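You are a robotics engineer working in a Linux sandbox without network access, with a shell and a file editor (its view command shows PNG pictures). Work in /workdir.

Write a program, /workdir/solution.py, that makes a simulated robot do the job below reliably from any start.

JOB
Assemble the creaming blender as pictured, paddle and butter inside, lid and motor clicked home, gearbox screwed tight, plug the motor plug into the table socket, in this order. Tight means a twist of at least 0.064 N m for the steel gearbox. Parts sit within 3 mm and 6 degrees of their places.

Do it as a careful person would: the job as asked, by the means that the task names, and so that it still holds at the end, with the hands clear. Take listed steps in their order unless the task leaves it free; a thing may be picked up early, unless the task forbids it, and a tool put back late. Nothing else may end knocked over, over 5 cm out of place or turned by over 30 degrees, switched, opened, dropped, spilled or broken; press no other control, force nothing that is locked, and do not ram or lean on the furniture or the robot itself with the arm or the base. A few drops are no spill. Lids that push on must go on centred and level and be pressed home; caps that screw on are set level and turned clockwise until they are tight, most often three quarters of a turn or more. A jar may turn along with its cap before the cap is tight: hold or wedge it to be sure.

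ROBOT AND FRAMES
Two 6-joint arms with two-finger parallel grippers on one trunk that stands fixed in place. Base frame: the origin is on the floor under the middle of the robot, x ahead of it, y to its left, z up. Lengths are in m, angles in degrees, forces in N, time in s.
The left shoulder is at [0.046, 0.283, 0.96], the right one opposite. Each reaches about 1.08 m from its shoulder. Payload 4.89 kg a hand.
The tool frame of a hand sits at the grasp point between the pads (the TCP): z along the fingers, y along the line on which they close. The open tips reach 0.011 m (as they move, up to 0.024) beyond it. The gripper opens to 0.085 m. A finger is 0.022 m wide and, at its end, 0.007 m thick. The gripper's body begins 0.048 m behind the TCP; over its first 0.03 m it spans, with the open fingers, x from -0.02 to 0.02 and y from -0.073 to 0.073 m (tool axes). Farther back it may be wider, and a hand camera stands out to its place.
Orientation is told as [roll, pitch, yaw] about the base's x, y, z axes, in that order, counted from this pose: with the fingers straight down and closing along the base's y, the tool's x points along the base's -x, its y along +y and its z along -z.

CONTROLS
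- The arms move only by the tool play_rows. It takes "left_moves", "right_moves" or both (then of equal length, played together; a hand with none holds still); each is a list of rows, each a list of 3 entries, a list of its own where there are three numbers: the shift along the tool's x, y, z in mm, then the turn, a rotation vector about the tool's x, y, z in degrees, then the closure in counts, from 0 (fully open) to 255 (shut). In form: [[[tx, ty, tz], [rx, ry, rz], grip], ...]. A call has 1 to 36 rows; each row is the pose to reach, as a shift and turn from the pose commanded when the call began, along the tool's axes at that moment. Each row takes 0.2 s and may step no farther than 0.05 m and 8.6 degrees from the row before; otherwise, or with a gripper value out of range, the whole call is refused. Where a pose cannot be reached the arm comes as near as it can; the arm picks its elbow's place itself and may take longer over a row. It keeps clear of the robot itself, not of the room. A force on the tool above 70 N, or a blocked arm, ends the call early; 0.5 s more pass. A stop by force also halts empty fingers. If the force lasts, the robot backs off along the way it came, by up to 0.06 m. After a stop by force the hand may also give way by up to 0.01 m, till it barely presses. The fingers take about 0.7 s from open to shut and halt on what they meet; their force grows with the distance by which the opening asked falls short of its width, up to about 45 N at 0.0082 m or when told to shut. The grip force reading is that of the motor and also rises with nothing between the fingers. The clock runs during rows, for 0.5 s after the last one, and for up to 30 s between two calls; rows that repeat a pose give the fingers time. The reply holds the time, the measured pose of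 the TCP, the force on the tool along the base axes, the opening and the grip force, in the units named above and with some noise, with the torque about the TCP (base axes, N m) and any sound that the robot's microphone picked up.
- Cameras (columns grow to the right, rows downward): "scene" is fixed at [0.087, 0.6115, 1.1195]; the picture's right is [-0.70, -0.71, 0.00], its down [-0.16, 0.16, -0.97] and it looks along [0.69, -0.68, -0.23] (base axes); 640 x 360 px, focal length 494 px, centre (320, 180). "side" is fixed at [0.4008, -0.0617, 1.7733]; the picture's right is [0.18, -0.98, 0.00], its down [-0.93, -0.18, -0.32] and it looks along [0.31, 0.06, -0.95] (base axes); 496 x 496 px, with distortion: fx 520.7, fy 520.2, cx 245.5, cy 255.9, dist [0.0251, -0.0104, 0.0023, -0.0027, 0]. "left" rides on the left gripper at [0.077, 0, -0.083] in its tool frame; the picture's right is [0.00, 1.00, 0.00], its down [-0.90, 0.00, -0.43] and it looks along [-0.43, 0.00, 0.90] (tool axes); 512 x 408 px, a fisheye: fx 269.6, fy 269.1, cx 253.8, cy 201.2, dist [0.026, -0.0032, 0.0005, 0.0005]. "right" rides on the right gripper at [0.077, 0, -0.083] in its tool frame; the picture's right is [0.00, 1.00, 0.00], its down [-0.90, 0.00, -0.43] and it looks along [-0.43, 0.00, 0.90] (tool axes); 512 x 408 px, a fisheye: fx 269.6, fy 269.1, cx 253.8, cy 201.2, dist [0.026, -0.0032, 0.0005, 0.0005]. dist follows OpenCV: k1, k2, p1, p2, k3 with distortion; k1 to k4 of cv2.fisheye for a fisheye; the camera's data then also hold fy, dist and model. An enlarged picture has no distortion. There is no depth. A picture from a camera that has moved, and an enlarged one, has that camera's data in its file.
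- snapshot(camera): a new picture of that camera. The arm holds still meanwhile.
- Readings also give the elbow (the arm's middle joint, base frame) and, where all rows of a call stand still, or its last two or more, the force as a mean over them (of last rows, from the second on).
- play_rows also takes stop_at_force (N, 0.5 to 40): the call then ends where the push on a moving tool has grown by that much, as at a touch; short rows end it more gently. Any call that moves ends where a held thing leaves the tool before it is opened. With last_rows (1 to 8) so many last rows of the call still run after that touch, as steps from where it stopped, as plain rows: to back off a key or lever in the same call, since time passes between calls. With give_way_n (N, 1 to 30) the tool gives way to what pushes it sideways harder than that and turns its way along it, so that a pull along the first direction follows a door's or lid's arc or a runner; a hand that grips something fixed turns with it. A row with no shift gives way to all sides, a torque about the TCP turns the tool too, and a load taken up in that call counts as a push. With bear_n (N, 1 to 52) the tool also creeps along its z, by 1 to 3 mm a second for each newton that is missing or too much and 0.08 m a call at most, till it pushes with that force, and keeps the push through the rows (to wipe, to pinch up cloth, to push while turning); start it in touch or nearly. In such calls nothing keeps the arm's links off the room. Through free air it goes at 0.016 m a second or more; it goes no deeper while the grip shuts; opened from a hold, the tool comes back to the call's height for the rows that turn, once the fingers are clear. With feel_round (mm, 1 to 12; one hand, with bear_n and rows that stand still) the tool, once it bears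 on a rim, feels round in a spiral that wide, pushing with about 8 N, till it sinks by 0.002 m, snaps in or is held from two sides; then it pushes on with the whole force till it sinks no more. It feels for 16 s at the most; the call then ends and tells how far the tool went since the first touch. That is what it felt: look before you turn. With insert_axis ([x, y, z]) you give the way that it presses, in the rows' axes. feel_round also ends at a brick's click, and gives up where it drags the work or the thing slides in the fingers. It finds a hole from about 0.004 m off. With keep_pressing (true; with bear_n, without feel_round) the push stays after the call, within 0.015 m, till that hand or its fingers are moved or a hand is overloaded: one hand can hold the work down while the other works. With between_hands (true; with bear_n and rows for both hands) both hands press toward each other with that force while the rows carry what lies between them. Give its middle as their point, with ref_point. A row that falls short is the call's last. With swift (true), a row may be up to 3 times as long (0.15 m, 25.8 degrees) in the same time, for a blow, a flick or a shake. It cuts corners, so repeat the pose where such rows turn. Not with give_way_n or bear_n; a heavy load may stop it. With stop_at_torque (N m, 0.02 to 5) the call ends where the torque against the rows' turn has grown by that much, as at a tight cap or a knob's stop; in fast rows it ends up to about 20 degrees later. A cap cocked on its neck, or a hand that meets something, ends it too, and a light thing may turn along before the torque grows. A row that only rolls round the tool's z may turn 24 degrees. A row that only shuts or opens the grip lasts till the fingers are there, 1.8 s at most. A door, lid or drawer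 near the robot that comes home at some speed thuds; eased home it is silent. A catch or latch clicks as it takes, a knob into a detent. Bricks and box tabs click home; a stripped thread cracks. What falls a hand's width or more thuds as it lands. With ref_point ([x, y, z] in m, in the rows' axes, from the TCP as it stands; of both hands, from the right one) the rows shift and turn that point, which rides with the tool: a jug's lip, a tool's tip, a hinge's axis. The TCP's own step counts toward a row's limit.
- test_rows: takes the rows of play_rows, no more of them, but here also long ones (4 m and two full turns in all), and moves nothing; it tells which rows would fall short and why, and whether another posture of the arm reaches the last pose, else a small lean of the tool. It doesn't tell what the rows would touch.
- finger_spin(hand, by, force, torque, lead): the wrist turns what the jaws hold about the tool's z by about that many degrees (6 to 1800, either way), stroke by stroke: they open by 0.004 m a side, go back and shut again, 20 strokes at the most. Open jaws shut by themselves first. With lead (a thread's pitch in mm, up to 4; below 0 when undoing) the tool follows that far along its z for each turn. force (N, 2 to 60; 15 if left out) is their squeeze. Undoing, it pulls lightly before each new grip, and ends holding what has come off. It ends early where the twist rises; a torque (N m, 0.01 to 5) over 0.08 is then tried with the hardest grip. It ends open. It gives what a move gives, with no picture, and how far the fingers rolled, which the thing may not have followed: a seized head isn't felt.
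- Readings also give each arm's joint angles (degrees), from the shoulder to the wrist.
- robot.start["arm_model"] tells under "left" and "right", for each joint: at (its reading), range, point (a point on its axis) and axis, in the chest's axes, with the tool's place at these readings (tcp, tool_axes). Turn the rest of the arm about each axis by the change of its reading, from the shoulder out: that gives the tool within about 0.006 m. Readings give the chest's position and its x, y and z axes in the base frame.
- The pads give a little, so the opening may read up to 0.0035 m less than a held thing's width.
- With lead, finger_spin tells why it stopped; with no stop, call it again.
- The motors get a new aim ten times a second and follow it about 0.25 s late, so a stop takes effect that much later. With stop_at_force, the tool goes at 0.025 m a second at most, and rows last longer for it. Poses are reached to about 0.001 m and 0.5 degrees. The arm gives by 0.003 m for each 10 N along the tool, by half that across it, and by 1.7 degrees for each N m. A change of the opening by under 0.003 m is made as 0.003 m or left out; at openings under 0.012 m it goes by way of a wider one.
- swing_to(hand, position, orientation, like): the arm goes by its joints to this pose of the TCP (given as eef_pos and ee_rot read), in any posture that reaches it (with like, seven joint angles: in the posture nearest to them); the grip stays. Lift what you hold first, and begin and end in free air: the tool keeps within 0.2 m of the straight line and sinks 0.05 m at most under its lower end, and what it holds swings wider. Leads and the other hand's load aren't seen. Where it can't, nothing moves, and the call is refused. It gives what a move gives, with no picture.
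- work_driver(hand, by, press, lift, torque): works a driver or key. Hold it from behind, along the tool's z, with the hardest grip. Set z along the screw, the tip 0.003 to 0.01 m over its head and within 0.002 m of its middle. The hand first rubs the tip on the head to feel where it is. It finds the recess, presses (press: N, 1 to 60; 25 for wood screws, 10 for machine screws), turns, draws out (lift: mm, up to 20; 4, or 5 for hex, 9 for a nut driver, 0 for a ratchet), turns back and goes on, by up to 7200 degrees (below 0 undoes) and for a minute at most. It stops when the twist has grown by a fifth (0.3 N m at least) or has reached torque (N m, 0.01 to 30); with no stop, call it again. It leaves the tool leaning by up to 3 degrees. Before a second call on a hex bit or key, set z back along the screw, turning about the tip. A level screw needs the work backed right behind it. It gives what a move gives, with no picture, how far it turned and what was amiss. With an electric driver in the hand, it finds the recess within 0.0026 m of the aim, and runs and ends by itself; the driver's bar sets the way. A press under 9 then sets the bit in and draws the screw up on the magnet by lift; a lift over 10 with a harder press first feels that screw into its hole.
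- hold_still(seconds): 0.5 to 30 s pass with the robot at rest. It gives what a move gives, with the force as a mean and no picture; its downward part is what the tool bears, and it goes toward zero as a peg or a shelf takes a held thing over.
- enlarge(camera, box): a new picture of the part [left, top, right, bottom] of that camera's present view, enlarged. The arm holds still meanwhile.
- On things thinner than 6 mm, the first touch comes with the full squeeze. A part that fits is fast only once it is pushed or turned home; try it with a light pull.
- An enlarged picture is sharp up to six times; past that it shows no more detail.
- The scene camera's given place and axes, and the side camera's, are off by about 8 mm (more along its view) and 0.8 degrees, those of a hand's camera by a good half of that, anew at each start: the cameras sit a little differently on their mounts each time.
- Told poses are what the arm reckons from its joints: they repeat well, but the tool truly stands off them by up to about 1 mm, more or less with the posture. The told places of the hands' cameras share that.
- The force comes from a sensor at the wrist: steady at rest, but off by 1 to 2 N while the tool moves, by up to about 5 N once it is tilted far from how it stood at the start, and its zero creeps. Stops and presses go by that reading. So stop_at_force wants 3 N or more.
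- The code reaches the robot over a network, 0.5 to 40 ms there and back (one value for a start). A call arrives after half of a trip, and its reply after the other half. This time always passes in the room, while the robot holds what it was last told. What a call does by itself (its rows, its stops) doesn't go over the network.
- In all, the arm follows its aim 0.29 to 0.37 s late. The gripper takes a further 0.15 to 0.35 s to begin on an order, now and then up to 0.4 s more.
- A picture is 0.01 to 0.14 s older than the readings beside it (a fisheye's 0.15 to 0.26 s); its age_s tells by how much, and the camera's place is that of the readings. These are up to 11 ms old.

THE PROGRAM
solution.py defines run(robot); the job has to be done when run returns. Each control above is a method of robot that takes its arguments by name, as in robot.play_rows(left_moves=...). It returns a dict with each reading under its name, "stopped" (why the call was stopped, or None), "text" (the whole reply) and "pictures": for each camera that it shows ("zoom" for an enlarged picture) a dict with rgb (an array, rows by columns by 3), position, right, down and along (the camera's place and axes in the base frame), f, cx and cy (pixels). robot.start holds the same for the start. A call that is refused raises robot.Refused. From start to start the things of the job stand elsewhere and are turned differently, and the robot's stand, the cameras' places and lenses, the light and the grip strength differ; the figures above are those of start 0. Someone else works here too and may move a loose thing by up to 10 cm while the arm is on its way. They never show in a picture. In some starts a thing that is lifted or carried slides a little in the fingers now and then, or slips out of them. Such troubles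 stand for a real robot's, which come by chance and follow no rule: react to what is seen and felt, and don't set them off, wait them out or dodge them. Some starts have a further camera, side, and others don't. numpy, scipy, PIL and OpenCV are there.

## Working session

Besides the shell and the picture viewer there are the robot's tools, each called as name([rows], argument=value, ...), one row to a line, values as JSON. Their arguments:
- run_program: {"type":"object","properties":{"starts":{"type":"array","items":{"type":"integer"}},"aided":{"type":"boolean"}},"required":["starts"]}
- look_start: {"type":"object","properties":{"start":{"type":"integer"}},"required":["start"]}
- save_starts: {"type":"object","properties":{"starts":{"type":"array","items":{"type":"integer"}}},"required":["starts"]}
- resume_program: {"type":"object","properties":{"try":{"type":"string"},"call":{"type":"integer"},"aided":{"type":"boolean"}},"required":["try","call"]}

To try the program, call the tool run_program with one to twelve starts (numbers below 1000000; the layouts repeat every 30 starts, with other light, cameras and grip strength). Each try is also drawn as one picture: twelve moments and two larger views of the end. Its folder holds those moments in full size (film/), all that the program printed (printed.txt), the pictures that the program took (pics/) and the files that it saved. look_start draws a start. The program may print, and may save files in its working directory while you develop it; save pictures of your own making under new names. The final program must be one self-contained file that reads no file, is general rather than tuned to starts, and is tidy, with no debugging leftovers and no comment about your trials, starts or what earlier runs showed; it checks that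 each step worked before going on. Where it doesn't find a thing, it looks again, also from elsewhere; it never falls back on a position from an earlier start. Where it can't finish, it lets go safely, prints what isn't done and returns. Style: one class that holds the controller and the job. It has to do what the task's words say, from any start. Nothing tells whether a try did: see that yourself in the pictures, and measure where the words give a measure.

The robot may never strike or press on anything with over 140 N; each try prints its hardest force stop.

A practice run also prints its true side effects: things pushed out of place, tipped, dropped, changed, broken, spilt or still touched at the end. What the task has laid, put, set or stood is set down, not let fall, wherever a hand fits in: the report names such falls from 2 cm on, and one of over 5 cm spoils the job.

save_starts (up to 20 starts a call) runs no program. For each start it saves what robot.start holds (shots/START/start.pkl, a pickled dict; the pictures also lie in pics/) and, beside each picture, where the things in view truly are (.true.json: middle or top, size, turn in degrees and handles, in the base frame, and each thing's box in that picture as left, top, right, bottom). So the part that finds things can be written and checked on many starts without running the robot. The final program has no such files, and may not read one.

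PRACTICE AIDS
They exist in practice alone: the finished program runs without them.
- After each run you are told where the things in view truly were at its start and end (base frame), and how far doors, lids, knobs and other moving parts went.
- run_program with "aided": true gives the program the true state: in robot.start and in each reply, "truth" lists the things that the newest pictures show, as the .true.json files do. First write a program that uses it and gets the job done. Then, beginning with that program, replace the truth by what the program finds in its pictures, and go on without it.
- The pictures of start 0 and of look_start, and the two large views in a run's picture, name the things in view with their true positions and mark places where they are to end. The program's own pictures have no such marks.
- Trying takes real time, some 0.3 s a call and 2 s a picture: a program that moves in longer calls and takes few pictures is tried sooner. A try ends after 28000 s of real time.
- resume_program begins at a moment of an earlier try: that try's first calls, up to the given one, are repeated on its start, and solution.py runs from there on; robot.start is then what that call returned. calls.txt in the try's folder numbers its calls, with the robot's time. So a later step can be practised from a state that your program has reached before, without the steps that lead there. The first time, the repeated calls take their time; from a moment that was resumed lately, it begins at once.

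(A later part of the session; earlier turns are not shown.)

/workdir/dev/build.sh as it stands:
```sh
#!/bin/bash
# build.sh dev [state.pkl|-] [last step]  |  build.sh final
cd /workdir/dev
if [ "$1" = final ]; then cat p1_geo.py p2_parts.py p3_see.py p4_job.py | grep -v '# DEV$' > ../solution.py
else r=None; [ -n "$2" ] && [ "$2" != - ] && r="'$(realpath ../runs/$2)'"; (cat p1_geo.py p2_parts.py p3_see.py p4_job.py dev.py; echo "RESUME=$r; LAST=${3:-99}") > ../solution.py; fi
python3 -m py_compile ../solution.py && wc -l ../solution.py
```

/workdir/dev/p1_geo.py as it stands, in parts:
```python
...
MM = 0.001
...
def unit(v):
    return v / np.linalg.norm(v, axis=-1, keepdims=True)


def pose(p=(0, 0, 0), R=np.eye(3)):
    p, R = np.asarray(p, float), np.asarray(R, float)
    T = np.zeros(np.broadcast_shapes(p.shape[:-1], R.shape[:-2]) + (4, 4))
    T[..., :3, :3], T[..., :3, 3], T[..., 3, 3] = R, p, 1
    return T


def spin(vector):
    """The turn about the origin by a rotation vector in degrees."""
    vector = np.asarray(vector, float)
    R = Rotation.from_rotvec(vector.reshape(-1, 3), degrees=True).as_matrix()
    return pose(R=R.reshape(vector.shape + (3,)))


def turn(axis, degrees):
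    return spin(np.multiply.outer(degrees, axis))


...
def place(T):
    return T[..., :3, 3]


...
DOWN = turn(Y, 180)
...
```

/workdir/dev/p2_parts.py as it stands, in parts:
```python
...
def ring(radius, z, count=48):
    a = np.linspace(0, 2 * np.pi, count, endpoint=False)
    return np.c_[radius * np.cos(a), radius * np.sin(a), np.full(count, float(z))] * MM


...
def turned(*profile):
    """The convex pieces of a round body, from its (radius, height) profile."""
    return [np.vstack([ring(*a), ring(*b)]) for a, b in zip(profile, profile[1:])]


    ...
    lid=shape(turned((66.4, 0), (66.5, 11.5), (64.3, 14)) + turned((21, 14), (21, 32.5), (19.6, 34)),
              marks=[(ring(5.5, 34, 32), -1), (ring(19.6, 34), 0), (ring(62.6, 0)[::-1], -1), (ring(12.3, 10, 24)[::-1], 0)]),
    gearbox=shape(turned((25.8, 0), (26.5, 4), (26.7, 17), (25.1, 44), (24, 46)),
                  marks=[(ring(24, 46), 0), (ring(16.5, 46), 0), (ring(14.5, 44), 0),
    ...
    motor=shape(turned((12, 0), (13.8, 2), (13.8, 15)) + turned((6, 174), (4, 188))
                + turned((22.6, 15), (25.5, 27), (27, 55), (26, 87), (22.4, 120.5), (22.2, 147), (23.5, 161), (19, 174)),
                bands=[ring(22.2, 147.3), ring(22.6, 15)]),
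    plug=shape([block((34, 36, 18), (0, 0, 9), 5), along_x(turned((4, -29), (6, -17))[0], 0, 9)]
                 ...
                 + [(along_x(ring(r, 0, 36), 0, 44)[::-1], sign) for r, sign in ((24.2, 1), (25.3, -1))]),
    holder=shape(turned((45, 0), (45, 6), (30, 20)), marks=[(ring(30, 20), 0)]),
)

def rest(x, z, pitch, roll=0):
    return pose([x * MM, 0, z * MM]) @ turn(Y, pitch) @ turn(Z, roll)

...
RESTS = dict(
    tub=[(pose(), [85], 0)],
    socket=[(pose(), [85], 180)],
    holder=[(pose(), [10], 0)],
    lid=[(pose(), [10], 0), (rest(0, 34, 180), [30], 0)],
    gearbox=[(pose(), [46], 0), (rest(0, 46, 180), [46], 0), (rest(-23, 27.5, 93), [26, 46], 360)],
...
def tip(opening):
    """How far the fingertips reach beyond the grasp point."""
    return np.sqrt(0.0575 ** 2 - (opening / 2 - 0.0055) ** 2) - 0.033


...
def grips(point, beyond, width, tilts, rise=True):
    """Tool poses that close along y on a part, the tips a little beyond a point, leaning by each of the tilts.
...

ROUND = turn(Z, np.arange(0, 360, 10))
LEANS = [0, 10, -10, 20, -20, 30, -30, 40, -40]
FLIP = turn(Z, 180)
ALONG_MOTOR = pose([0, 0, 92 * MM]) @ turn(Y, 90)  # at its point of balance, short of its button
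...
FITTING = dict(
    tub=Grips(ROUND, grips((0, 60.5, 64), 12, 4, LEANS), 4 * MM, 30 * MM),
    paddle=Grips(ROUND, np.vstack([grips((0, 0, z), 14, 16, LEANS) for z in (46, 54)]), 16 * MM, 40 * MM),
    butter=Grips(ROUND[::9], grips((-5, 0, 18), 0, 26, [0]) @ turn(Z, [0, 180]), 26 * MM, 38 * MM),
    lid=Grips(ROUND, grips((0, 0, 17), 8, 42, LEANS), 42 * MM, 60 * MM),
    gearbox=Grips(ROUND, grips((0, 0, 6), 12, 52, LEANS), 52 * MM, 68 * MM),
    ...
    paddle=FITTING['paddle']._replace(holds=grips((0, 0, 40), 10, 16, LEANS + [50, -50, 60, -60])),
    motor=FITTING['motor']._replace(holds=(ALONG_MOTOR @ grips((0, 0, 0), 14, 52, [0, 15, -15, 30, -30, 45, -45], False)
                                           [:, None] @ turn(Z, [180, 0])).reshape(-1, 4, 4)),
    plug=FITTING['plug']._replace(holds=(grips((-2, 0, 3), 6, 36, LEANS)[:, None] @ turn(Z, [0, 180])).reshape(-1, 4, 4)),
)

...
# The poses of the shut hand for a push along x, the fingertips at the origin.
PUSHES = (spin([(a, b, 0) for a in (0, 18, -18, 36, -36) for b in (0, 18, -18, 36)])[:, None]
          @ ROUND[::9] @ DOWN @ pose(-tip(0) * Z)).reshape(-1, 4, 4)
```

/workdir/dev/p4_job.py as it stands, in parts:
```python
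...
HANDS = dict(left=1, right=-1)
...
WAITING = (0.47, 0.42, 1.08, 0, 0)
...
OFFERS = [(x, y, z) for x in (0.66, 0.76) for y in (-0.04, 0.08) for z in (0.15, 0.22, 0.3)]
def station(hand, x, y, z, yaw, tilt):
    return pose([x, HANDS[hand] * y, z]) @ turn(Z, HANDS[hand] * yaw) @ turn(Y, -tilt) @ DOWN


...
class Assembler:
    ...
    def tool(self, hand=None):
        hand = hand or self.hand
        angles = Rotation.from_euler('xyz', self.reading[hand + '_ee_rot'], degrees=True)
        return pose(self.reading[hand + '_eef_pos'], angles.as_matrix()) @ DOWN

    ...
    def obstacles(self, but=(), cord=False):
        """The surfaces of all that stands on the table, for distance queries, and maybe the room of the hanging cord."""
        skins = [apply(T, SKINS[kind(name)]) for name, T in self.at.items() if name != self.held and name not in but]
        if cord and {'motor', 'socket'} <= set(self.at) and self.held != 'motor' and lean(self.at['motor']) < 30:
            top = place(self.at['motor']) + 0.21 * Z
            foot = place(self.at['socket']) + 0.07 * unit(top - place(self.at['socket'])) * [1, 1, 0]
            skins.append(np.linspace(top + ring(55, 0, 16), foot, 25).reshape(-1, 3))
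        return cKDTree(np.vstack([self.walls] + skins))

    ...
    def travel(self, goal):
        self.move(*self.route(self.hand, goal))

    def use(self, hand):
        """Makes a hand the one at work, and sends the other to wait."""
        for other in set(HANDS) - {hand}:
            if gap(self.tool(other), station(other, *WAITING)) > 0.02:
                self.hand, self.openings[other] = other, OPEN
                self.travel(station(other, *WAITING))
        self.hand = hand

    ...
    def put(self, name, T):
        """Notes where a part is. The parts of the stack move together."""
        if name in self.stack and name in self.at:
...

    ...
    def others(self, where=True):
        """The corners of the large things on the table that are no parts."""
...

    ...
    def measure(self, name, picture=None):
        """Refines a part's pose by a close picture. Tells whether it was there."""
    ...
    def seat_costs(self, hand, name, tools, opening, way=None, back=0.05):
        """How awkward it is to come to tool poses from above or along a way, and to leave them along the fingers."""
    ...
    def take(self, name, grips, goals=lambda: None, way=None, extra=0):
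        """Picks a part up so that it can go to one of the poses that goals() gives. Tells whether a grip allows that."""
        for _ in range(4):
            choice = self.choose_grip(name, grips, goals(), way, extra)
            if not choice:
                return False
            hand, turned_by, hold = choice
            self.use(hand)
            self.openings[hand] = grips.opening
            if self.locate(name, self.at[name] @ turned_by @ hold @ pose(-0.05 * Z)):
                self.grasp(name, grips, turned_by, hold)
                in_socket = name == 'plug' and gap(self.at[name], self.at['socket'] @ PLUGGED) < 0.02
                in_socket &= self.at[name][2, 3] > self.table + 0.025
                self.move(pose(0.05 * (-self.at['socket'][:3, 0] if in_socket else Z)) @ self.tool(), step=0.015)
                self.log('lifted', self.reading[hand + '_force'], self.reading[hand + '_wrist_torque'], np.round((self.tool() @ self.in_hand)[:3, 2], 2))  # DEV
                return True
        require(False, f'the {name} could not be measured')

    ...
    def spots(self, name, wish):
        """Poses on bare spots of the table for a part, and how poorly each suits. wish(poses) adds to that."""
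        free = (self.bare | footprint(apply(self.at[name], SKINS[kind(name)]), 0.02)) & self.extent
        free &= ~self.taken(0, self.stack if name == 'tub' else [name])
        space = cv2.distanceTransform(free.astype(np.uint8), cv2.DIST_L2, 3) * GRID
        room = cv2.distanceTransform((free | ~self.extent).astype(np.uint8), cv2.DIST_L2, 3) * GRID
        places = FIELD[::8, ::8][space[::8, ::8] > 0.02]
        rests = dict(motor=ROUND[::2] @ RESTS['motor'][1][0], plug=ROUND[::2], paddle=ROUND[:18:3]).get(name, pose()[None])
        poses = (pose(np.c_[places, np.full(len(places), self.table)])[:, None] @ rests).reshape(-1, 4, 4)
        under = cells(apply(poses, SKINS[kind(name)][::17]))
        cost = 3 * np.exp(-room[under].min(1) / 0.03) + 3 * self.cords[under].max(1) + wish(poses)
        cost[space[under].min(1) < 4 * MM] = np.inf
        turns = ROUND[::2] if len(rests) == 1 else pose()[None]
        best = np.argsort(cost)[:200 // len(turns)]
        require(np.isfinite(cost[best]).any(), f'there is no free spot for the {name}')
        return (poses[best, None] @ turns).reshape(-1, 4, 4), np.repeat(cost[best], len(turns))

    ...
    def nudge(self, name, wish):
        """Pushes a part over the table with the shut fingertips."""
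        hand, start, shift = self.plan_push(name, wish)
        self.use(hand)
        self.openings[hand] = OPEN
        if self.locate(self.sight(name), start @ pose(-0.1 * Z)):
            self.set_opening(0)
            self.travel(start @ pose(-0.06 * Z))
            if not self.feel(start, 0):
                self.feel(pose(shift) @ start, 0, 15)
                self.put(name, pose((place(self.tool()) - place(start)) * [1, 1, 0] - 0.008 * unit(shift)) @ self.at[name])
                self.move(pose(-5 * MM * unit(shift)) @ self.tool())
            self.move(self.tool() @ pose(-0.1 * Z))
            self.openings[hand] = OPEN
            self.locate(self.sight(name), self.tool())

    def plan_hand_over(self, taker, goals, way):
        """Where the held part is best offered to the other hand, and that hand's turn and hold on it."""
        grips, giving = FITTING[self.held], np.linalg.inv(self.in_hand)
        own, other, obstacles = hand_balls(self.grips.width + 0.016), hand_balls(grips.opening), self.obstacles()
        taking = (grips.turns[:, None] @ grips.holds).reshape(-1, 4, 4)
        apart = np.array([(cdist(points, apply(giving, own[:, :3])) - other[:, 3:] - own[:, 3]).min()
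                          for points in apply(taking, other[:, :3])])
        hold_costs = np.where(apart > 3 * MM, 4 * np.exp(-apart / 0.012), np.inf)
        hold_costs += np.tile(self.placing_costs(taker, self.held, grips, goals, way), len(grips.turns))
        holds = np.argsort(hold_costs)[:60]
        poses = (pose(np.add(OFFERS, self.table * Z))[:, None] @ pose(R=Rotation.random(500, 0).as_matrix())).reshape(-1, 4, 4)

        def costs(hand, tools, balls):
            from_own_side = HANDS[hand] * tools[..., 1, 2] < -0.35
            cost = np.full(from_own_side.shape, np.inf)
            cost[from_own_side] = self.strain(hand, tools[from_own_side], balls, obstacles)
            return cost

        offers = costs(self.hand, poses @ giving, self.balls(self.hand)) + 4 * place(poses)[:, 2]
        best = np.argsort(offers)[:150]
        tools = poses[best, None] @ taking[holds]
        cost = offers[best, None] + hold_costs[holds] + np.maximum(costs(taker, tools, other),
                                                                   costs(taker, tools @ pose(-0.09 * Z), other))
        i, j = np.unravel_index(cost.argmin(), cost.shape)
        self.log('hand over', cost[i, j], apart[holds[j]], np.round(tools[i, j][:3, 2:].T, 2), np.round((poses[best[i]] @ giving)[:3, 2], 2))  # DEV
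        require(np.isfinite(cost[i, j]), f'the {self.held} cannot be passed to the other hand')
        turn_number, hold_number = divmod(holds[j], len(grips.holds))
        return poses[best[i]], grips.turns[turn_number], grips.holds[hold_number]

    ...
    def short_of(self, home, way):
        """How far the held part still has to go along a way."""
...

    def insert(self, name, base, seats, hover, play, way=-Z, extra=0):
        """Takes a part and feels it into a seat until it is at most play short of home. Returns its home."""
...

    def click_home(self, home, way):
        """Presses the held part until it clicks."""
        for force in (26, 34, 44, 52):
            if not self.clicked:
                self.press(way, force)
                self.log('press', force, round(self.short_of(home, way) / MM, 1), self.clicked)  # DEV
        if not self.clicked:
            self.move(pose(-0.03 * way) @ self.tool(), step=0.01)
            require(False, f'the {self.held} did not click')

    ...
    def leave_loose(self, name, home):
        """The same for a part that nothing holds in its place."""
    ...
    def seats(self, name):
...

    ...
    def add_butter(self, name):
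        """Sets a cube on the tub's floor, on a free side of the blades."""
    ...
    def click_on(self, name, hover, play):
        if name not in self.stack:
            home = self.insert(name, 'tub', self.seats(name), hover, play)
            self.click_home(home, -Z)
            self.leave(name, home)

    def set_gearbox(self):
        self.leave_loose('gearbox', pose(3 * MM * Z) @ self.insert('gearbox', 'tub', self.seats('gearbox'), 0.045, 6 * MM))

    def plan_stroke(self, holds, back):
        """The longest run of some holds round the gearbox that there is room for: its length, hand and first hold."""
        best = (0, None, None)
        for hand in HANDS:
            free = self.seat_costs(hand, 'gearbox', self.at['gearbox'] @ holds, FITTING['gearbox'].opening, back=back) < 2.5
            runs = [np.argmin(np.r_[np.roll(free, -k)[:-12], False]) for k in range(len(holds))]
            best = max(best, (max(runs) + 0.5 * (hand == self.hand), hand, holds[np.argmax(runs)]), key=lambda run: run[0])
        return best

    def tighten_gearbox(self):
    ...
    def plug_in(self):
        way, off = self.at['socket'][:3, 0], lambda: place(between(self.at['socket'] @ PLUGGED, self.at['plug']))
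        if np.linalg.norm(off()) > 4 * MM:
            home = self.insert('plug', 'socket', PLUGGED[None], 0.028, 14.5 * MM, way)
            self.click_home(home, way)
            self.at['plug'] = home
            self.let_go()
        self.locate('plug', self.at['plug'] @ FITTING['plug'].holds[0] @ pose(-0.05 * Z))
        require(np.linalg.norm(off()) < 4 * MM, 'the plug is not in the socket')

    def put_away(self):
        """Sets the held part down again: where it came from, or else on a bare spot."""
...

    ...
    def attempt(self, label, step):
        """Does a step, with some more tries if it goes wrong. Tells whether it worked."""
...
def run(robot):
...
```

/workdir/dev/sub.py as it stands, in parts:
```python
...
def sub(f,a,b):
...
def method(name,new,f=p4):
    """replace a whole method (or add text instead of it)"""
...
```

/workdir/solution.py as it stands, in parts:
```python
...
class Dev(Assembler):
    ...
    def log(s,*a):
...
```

```bash
cd /workdir; python3 - <<'E'
exec(open('/workdir/dev/sub.py').read())
sub(p2,"""              marks=[(ring(5.5, 34, 32), -1), (ring(19.6, 34), 0), (ring(62.6, 0)[::-1], -1), (ring(12.3, 10, 24)[::-1], 0)]),""",
"""              marks=[(ring(5.5, 34, 32), -1), (ring(19.6, 34), 0),
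                     (ring(62.6, 0)[::-1], -1), (ring(12.3, 10, 24)[::-1], 0)]),""")
sub(p2,"""                + turned((22.6, 15), (25.5, 27), (27, 55), (26, 87), (22.4, 120.5), (22.2, 147), (23.5, 161), (19, 174)),""",
"""                + turned((22.6, 15), (25.5, 27), (27, 55), (26, 87), (22.4, 120.5), (22.2, 147), (23.5, 161),
                         (19, 174)),""")
sub(p2,"""marks=[(ring(30, 20), 0)]),
)

def rest""","""marks=[(ring(30, 20), 0)]),
)


def rest""")
sub(p2,"""ROUND = turn(Z, np.arange(0, 360, 10))
""","""def products(first, second):
    \"\"\"Each of some poses combined with each of some others.\"\"\"
    return (first[:, None] @ second).reshape(-1, 4, 4)


ROUND = turn(Z, np.arange(0, 360, 10))
""")
sub(p2,"""    motor=FITTING['motor']._replace(holds=(ALONG_MOTOR @ grips((0, 0, 0), 14, 52, [0, 15, -15, 30, -30, 45, -45], False)
                                           [:, None] @ turn(Z, [180, 0])).reshape(-1, 4, 4)),
    plug=FITTING['plug']._replace(holds=(grips((-2, 0, 3), 6, 36, LEANS)[:, None] @ turn(Z, [0, 180])).reshape(-1, 4, 4)),
""","""    motor=FITTING['motor']._replace(holds=products(
        ALONG_MOTOR @ grips((0, 0, 0), 14, 52, [0, 15, -15, 30, -30, 45, -45], False), turn(Z, [180, 0]))),
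    plug=FITTING['plug']._replace(holds=products(grips((-2, 0, 3), 6, 36, LEANS), turn(Z, [0, 180]))),
""")
sub(p2,"""PUSHES = (spin([(a, b, 0) for a in (0, 18, -18, 36, -36) for b in (0, 18, -18, 36)])[:, None]
          @ ROUND[::9] @ DOWN @ pose(-tip(0) * Z)).reshape(-1, 4, 4)""","""PUSHES = products(spin([(a, b, 0) for a in (0, 18, -18, 36, -36) for b in (0, 18, -18, 36)]),
                  ROUND[::9] @ DOWN @ pose(-tip(0) * Z))""")
sub(p4,'''"""The surfaces of all that stands on the table, for distance queries, and maybe the room of the hanging cord."""''',
'''"""The surfaces of all that stands on the table, for distance queries, if asked with the hanging cord."""''')
sub(p4,'''"""Picks a part up so that it can go to one of the poses that goals() gives. Tells whether a grip allows that."""''',
'''"""Picks a part up so that it can go to one of the poses that goals() gives. Tells whether a grip allows it."""''')
sub(p4,"""        rests = dict(motor=ROUND[::2] @ RESTS['motor'][1][0], plug=ROUND[::2], paddle=ROUND[:18:3]).get(name, pose()[None])
        poses = (pose(np.c_[places, np.full(len(places), self.table)])[:, None] @ rests).reshape(-1, 4, 4)
""","""        rests = dict(motor=ROUND[::2] @ RESTS['motor'][1][0], plug=ROUND[::2], paddle=ROUND[:18:3])
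        poses = products(pose(np.c_[places, np.full(len(places), self.table)]), rests.get(name, pose()[None]))
""")
sub(p4,"turns = ROUND[::2] if len(rests) == 1 else pose()[None]","turns = pose()[None] if name in rests else ROUND[::2]")
sub(p4,"return (poses[best, None] @ turns).reshape(-1, 4, 4), np.repeat","return products(poses[best], turns), np.repeat")
sub(p4,"""                self.put(name, pose((place(self.tool()) - place(start)) * [1, 1, 0] - 0.008 * unit(shift)) @ self.at[name])
""","""                pushed = (place(self.tool()) - place(start)) * [1, 1, 0] - 0.008 * unit(shift)
                self.put(name, pose(pushed) @ self.at[name])
""")
sub(p4,"taking = (grips.turns[:, None] @ grips.holds).reshape(-1, 4, 4)","taking = products(grips.turns, grips.holds)")
sub(p4,"poses = (pose(np.add(OFFERS, self.table * Z))[:, None] @ pose(R=Rotation.random(500, 0).as_matrix())).reshape(-1, 4, 4)",
"poses = products(pose(np.add(OFFERS, self.table * Z)), pose(R=Rotation.random(500, 0).as_matrix()))")
sub(p4,"""        self.leave_loose('gearbox', pose(3 * MM * Z) @ self.insert('gearbox', 'tub', self.seats('gearbox'), 0.045, 6 * MM))
""","""        home = self.insert('gearbox', 'tub', self.seats('gearbox'), 0.045, 6 * MM)
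        self.leave_loose('gearbox', pose(3 * MM * Z) @ home)
""")
sub(p4,"""        best = (0, None, None)
        for hand in HANDS:
            free = self.seat_costs(hand, 'gearbox', self.at['gearbox'] @ holds, FITTING['gearbox'].opening, back=back) < 2.5
            runs = [np.argmin(np.r_[np.roll(free, -k)[:-12], False]) for k in range(len(holds))]
            best = max(best, (max(runs) + 0.5 * (hand == self.hand), hand, holds[np.argmax(runs)]), key=lambda run: run[0])
        return best
""","""        tools, strokes = self.at['gearbox'] @ holds, []
        for hand in HANDS:
            free = self.seat_costs(hand, 'gearbox', tools, FITTING['gearbox'].opening, back=back) < 2.5
            runs = [np.argmin(np.r_[np.roll(free, -k)[:-12], False]) for k in range(len(holds))]
            strokes.append((max(runs) + 0.5 * (hand == self.hand), hand, holds[np.argmax(runs)]))
        return max(strokes, key=lambda stroke: stroke[0])
""")
sub(p4,"def click_home(self, home, way):","def click_home(self, way):")
sub(p4,"self.log('press', force, round(self.short_of(home, way) / MM, 1), self.clicked)","self.log('press', force, self.clicked)")
sub(p4,"self.click_home(home, -Z)","self.click_home(-Z)")
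sub(p4,"self.click_home(home, way)","self.click_home(way)")
method('do_job','''
    def still_stands(self):
        """Whether the blender, seen from where the left hand waits, stands as it was left."""
        self.use('left')
        self.travel(station('left', *WAITING[:3], -45, 40))
        return self.measure('motor')

    def do_job(self):
        steps = [('find the parts', self.find_all),
                 ('make room', self.make_room),
                 ('fit the paddle', self.fit_paddle),
                 ('add the first butter cube', lambda: self.add_butter('butter 1')),
                 ('add the second butter cube', lambda: self.add_butter('butter 2')),
                 ('click the lid on', lambda: self.click_on('lid', 0.035, 4 * MM)),
                 ('set the gearbox on', self.set_gearbox),
                 ('screw the gearbox tight', self.tighten_gearbox),
                 ('click the motor in', lambda: self.click_on('motor', 0.028, 6 * MM)),
                 ('plug the motor in', self.plug_in)]
        steps = steps[self.first_step:]  # DEV
        while steps and self.attempt(*steps[0]):
            steps.pop(0)
        undone = [label for label, _ in steps]
        try:
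            if self.held:
                self.put_away()
            self.use(None)
            if 'motor' in self.stack and not self.still_stands():
                undone.append('leave the blender standing in its place')
        except self.troubles as trouble:
            undone.append(f'draw the hands clear ({trouble})')
        print('Not done: ' + '; '.join(undone) if undone else 'The blender is assembled and plugged in.')
''')
E
cat dev/p1_geo.py dev/p2_parts.py dev/p3_see.py dev/p4_job.py | grep -v '# DEV$' | awk 'length>120{print NR": "length": "$0}'; dev/build.sh dev; python3 -m pyflakes solution.py 2>&1 | head
```

```text
1712 ../solution.py
python3.13: No module named pyflakes
```

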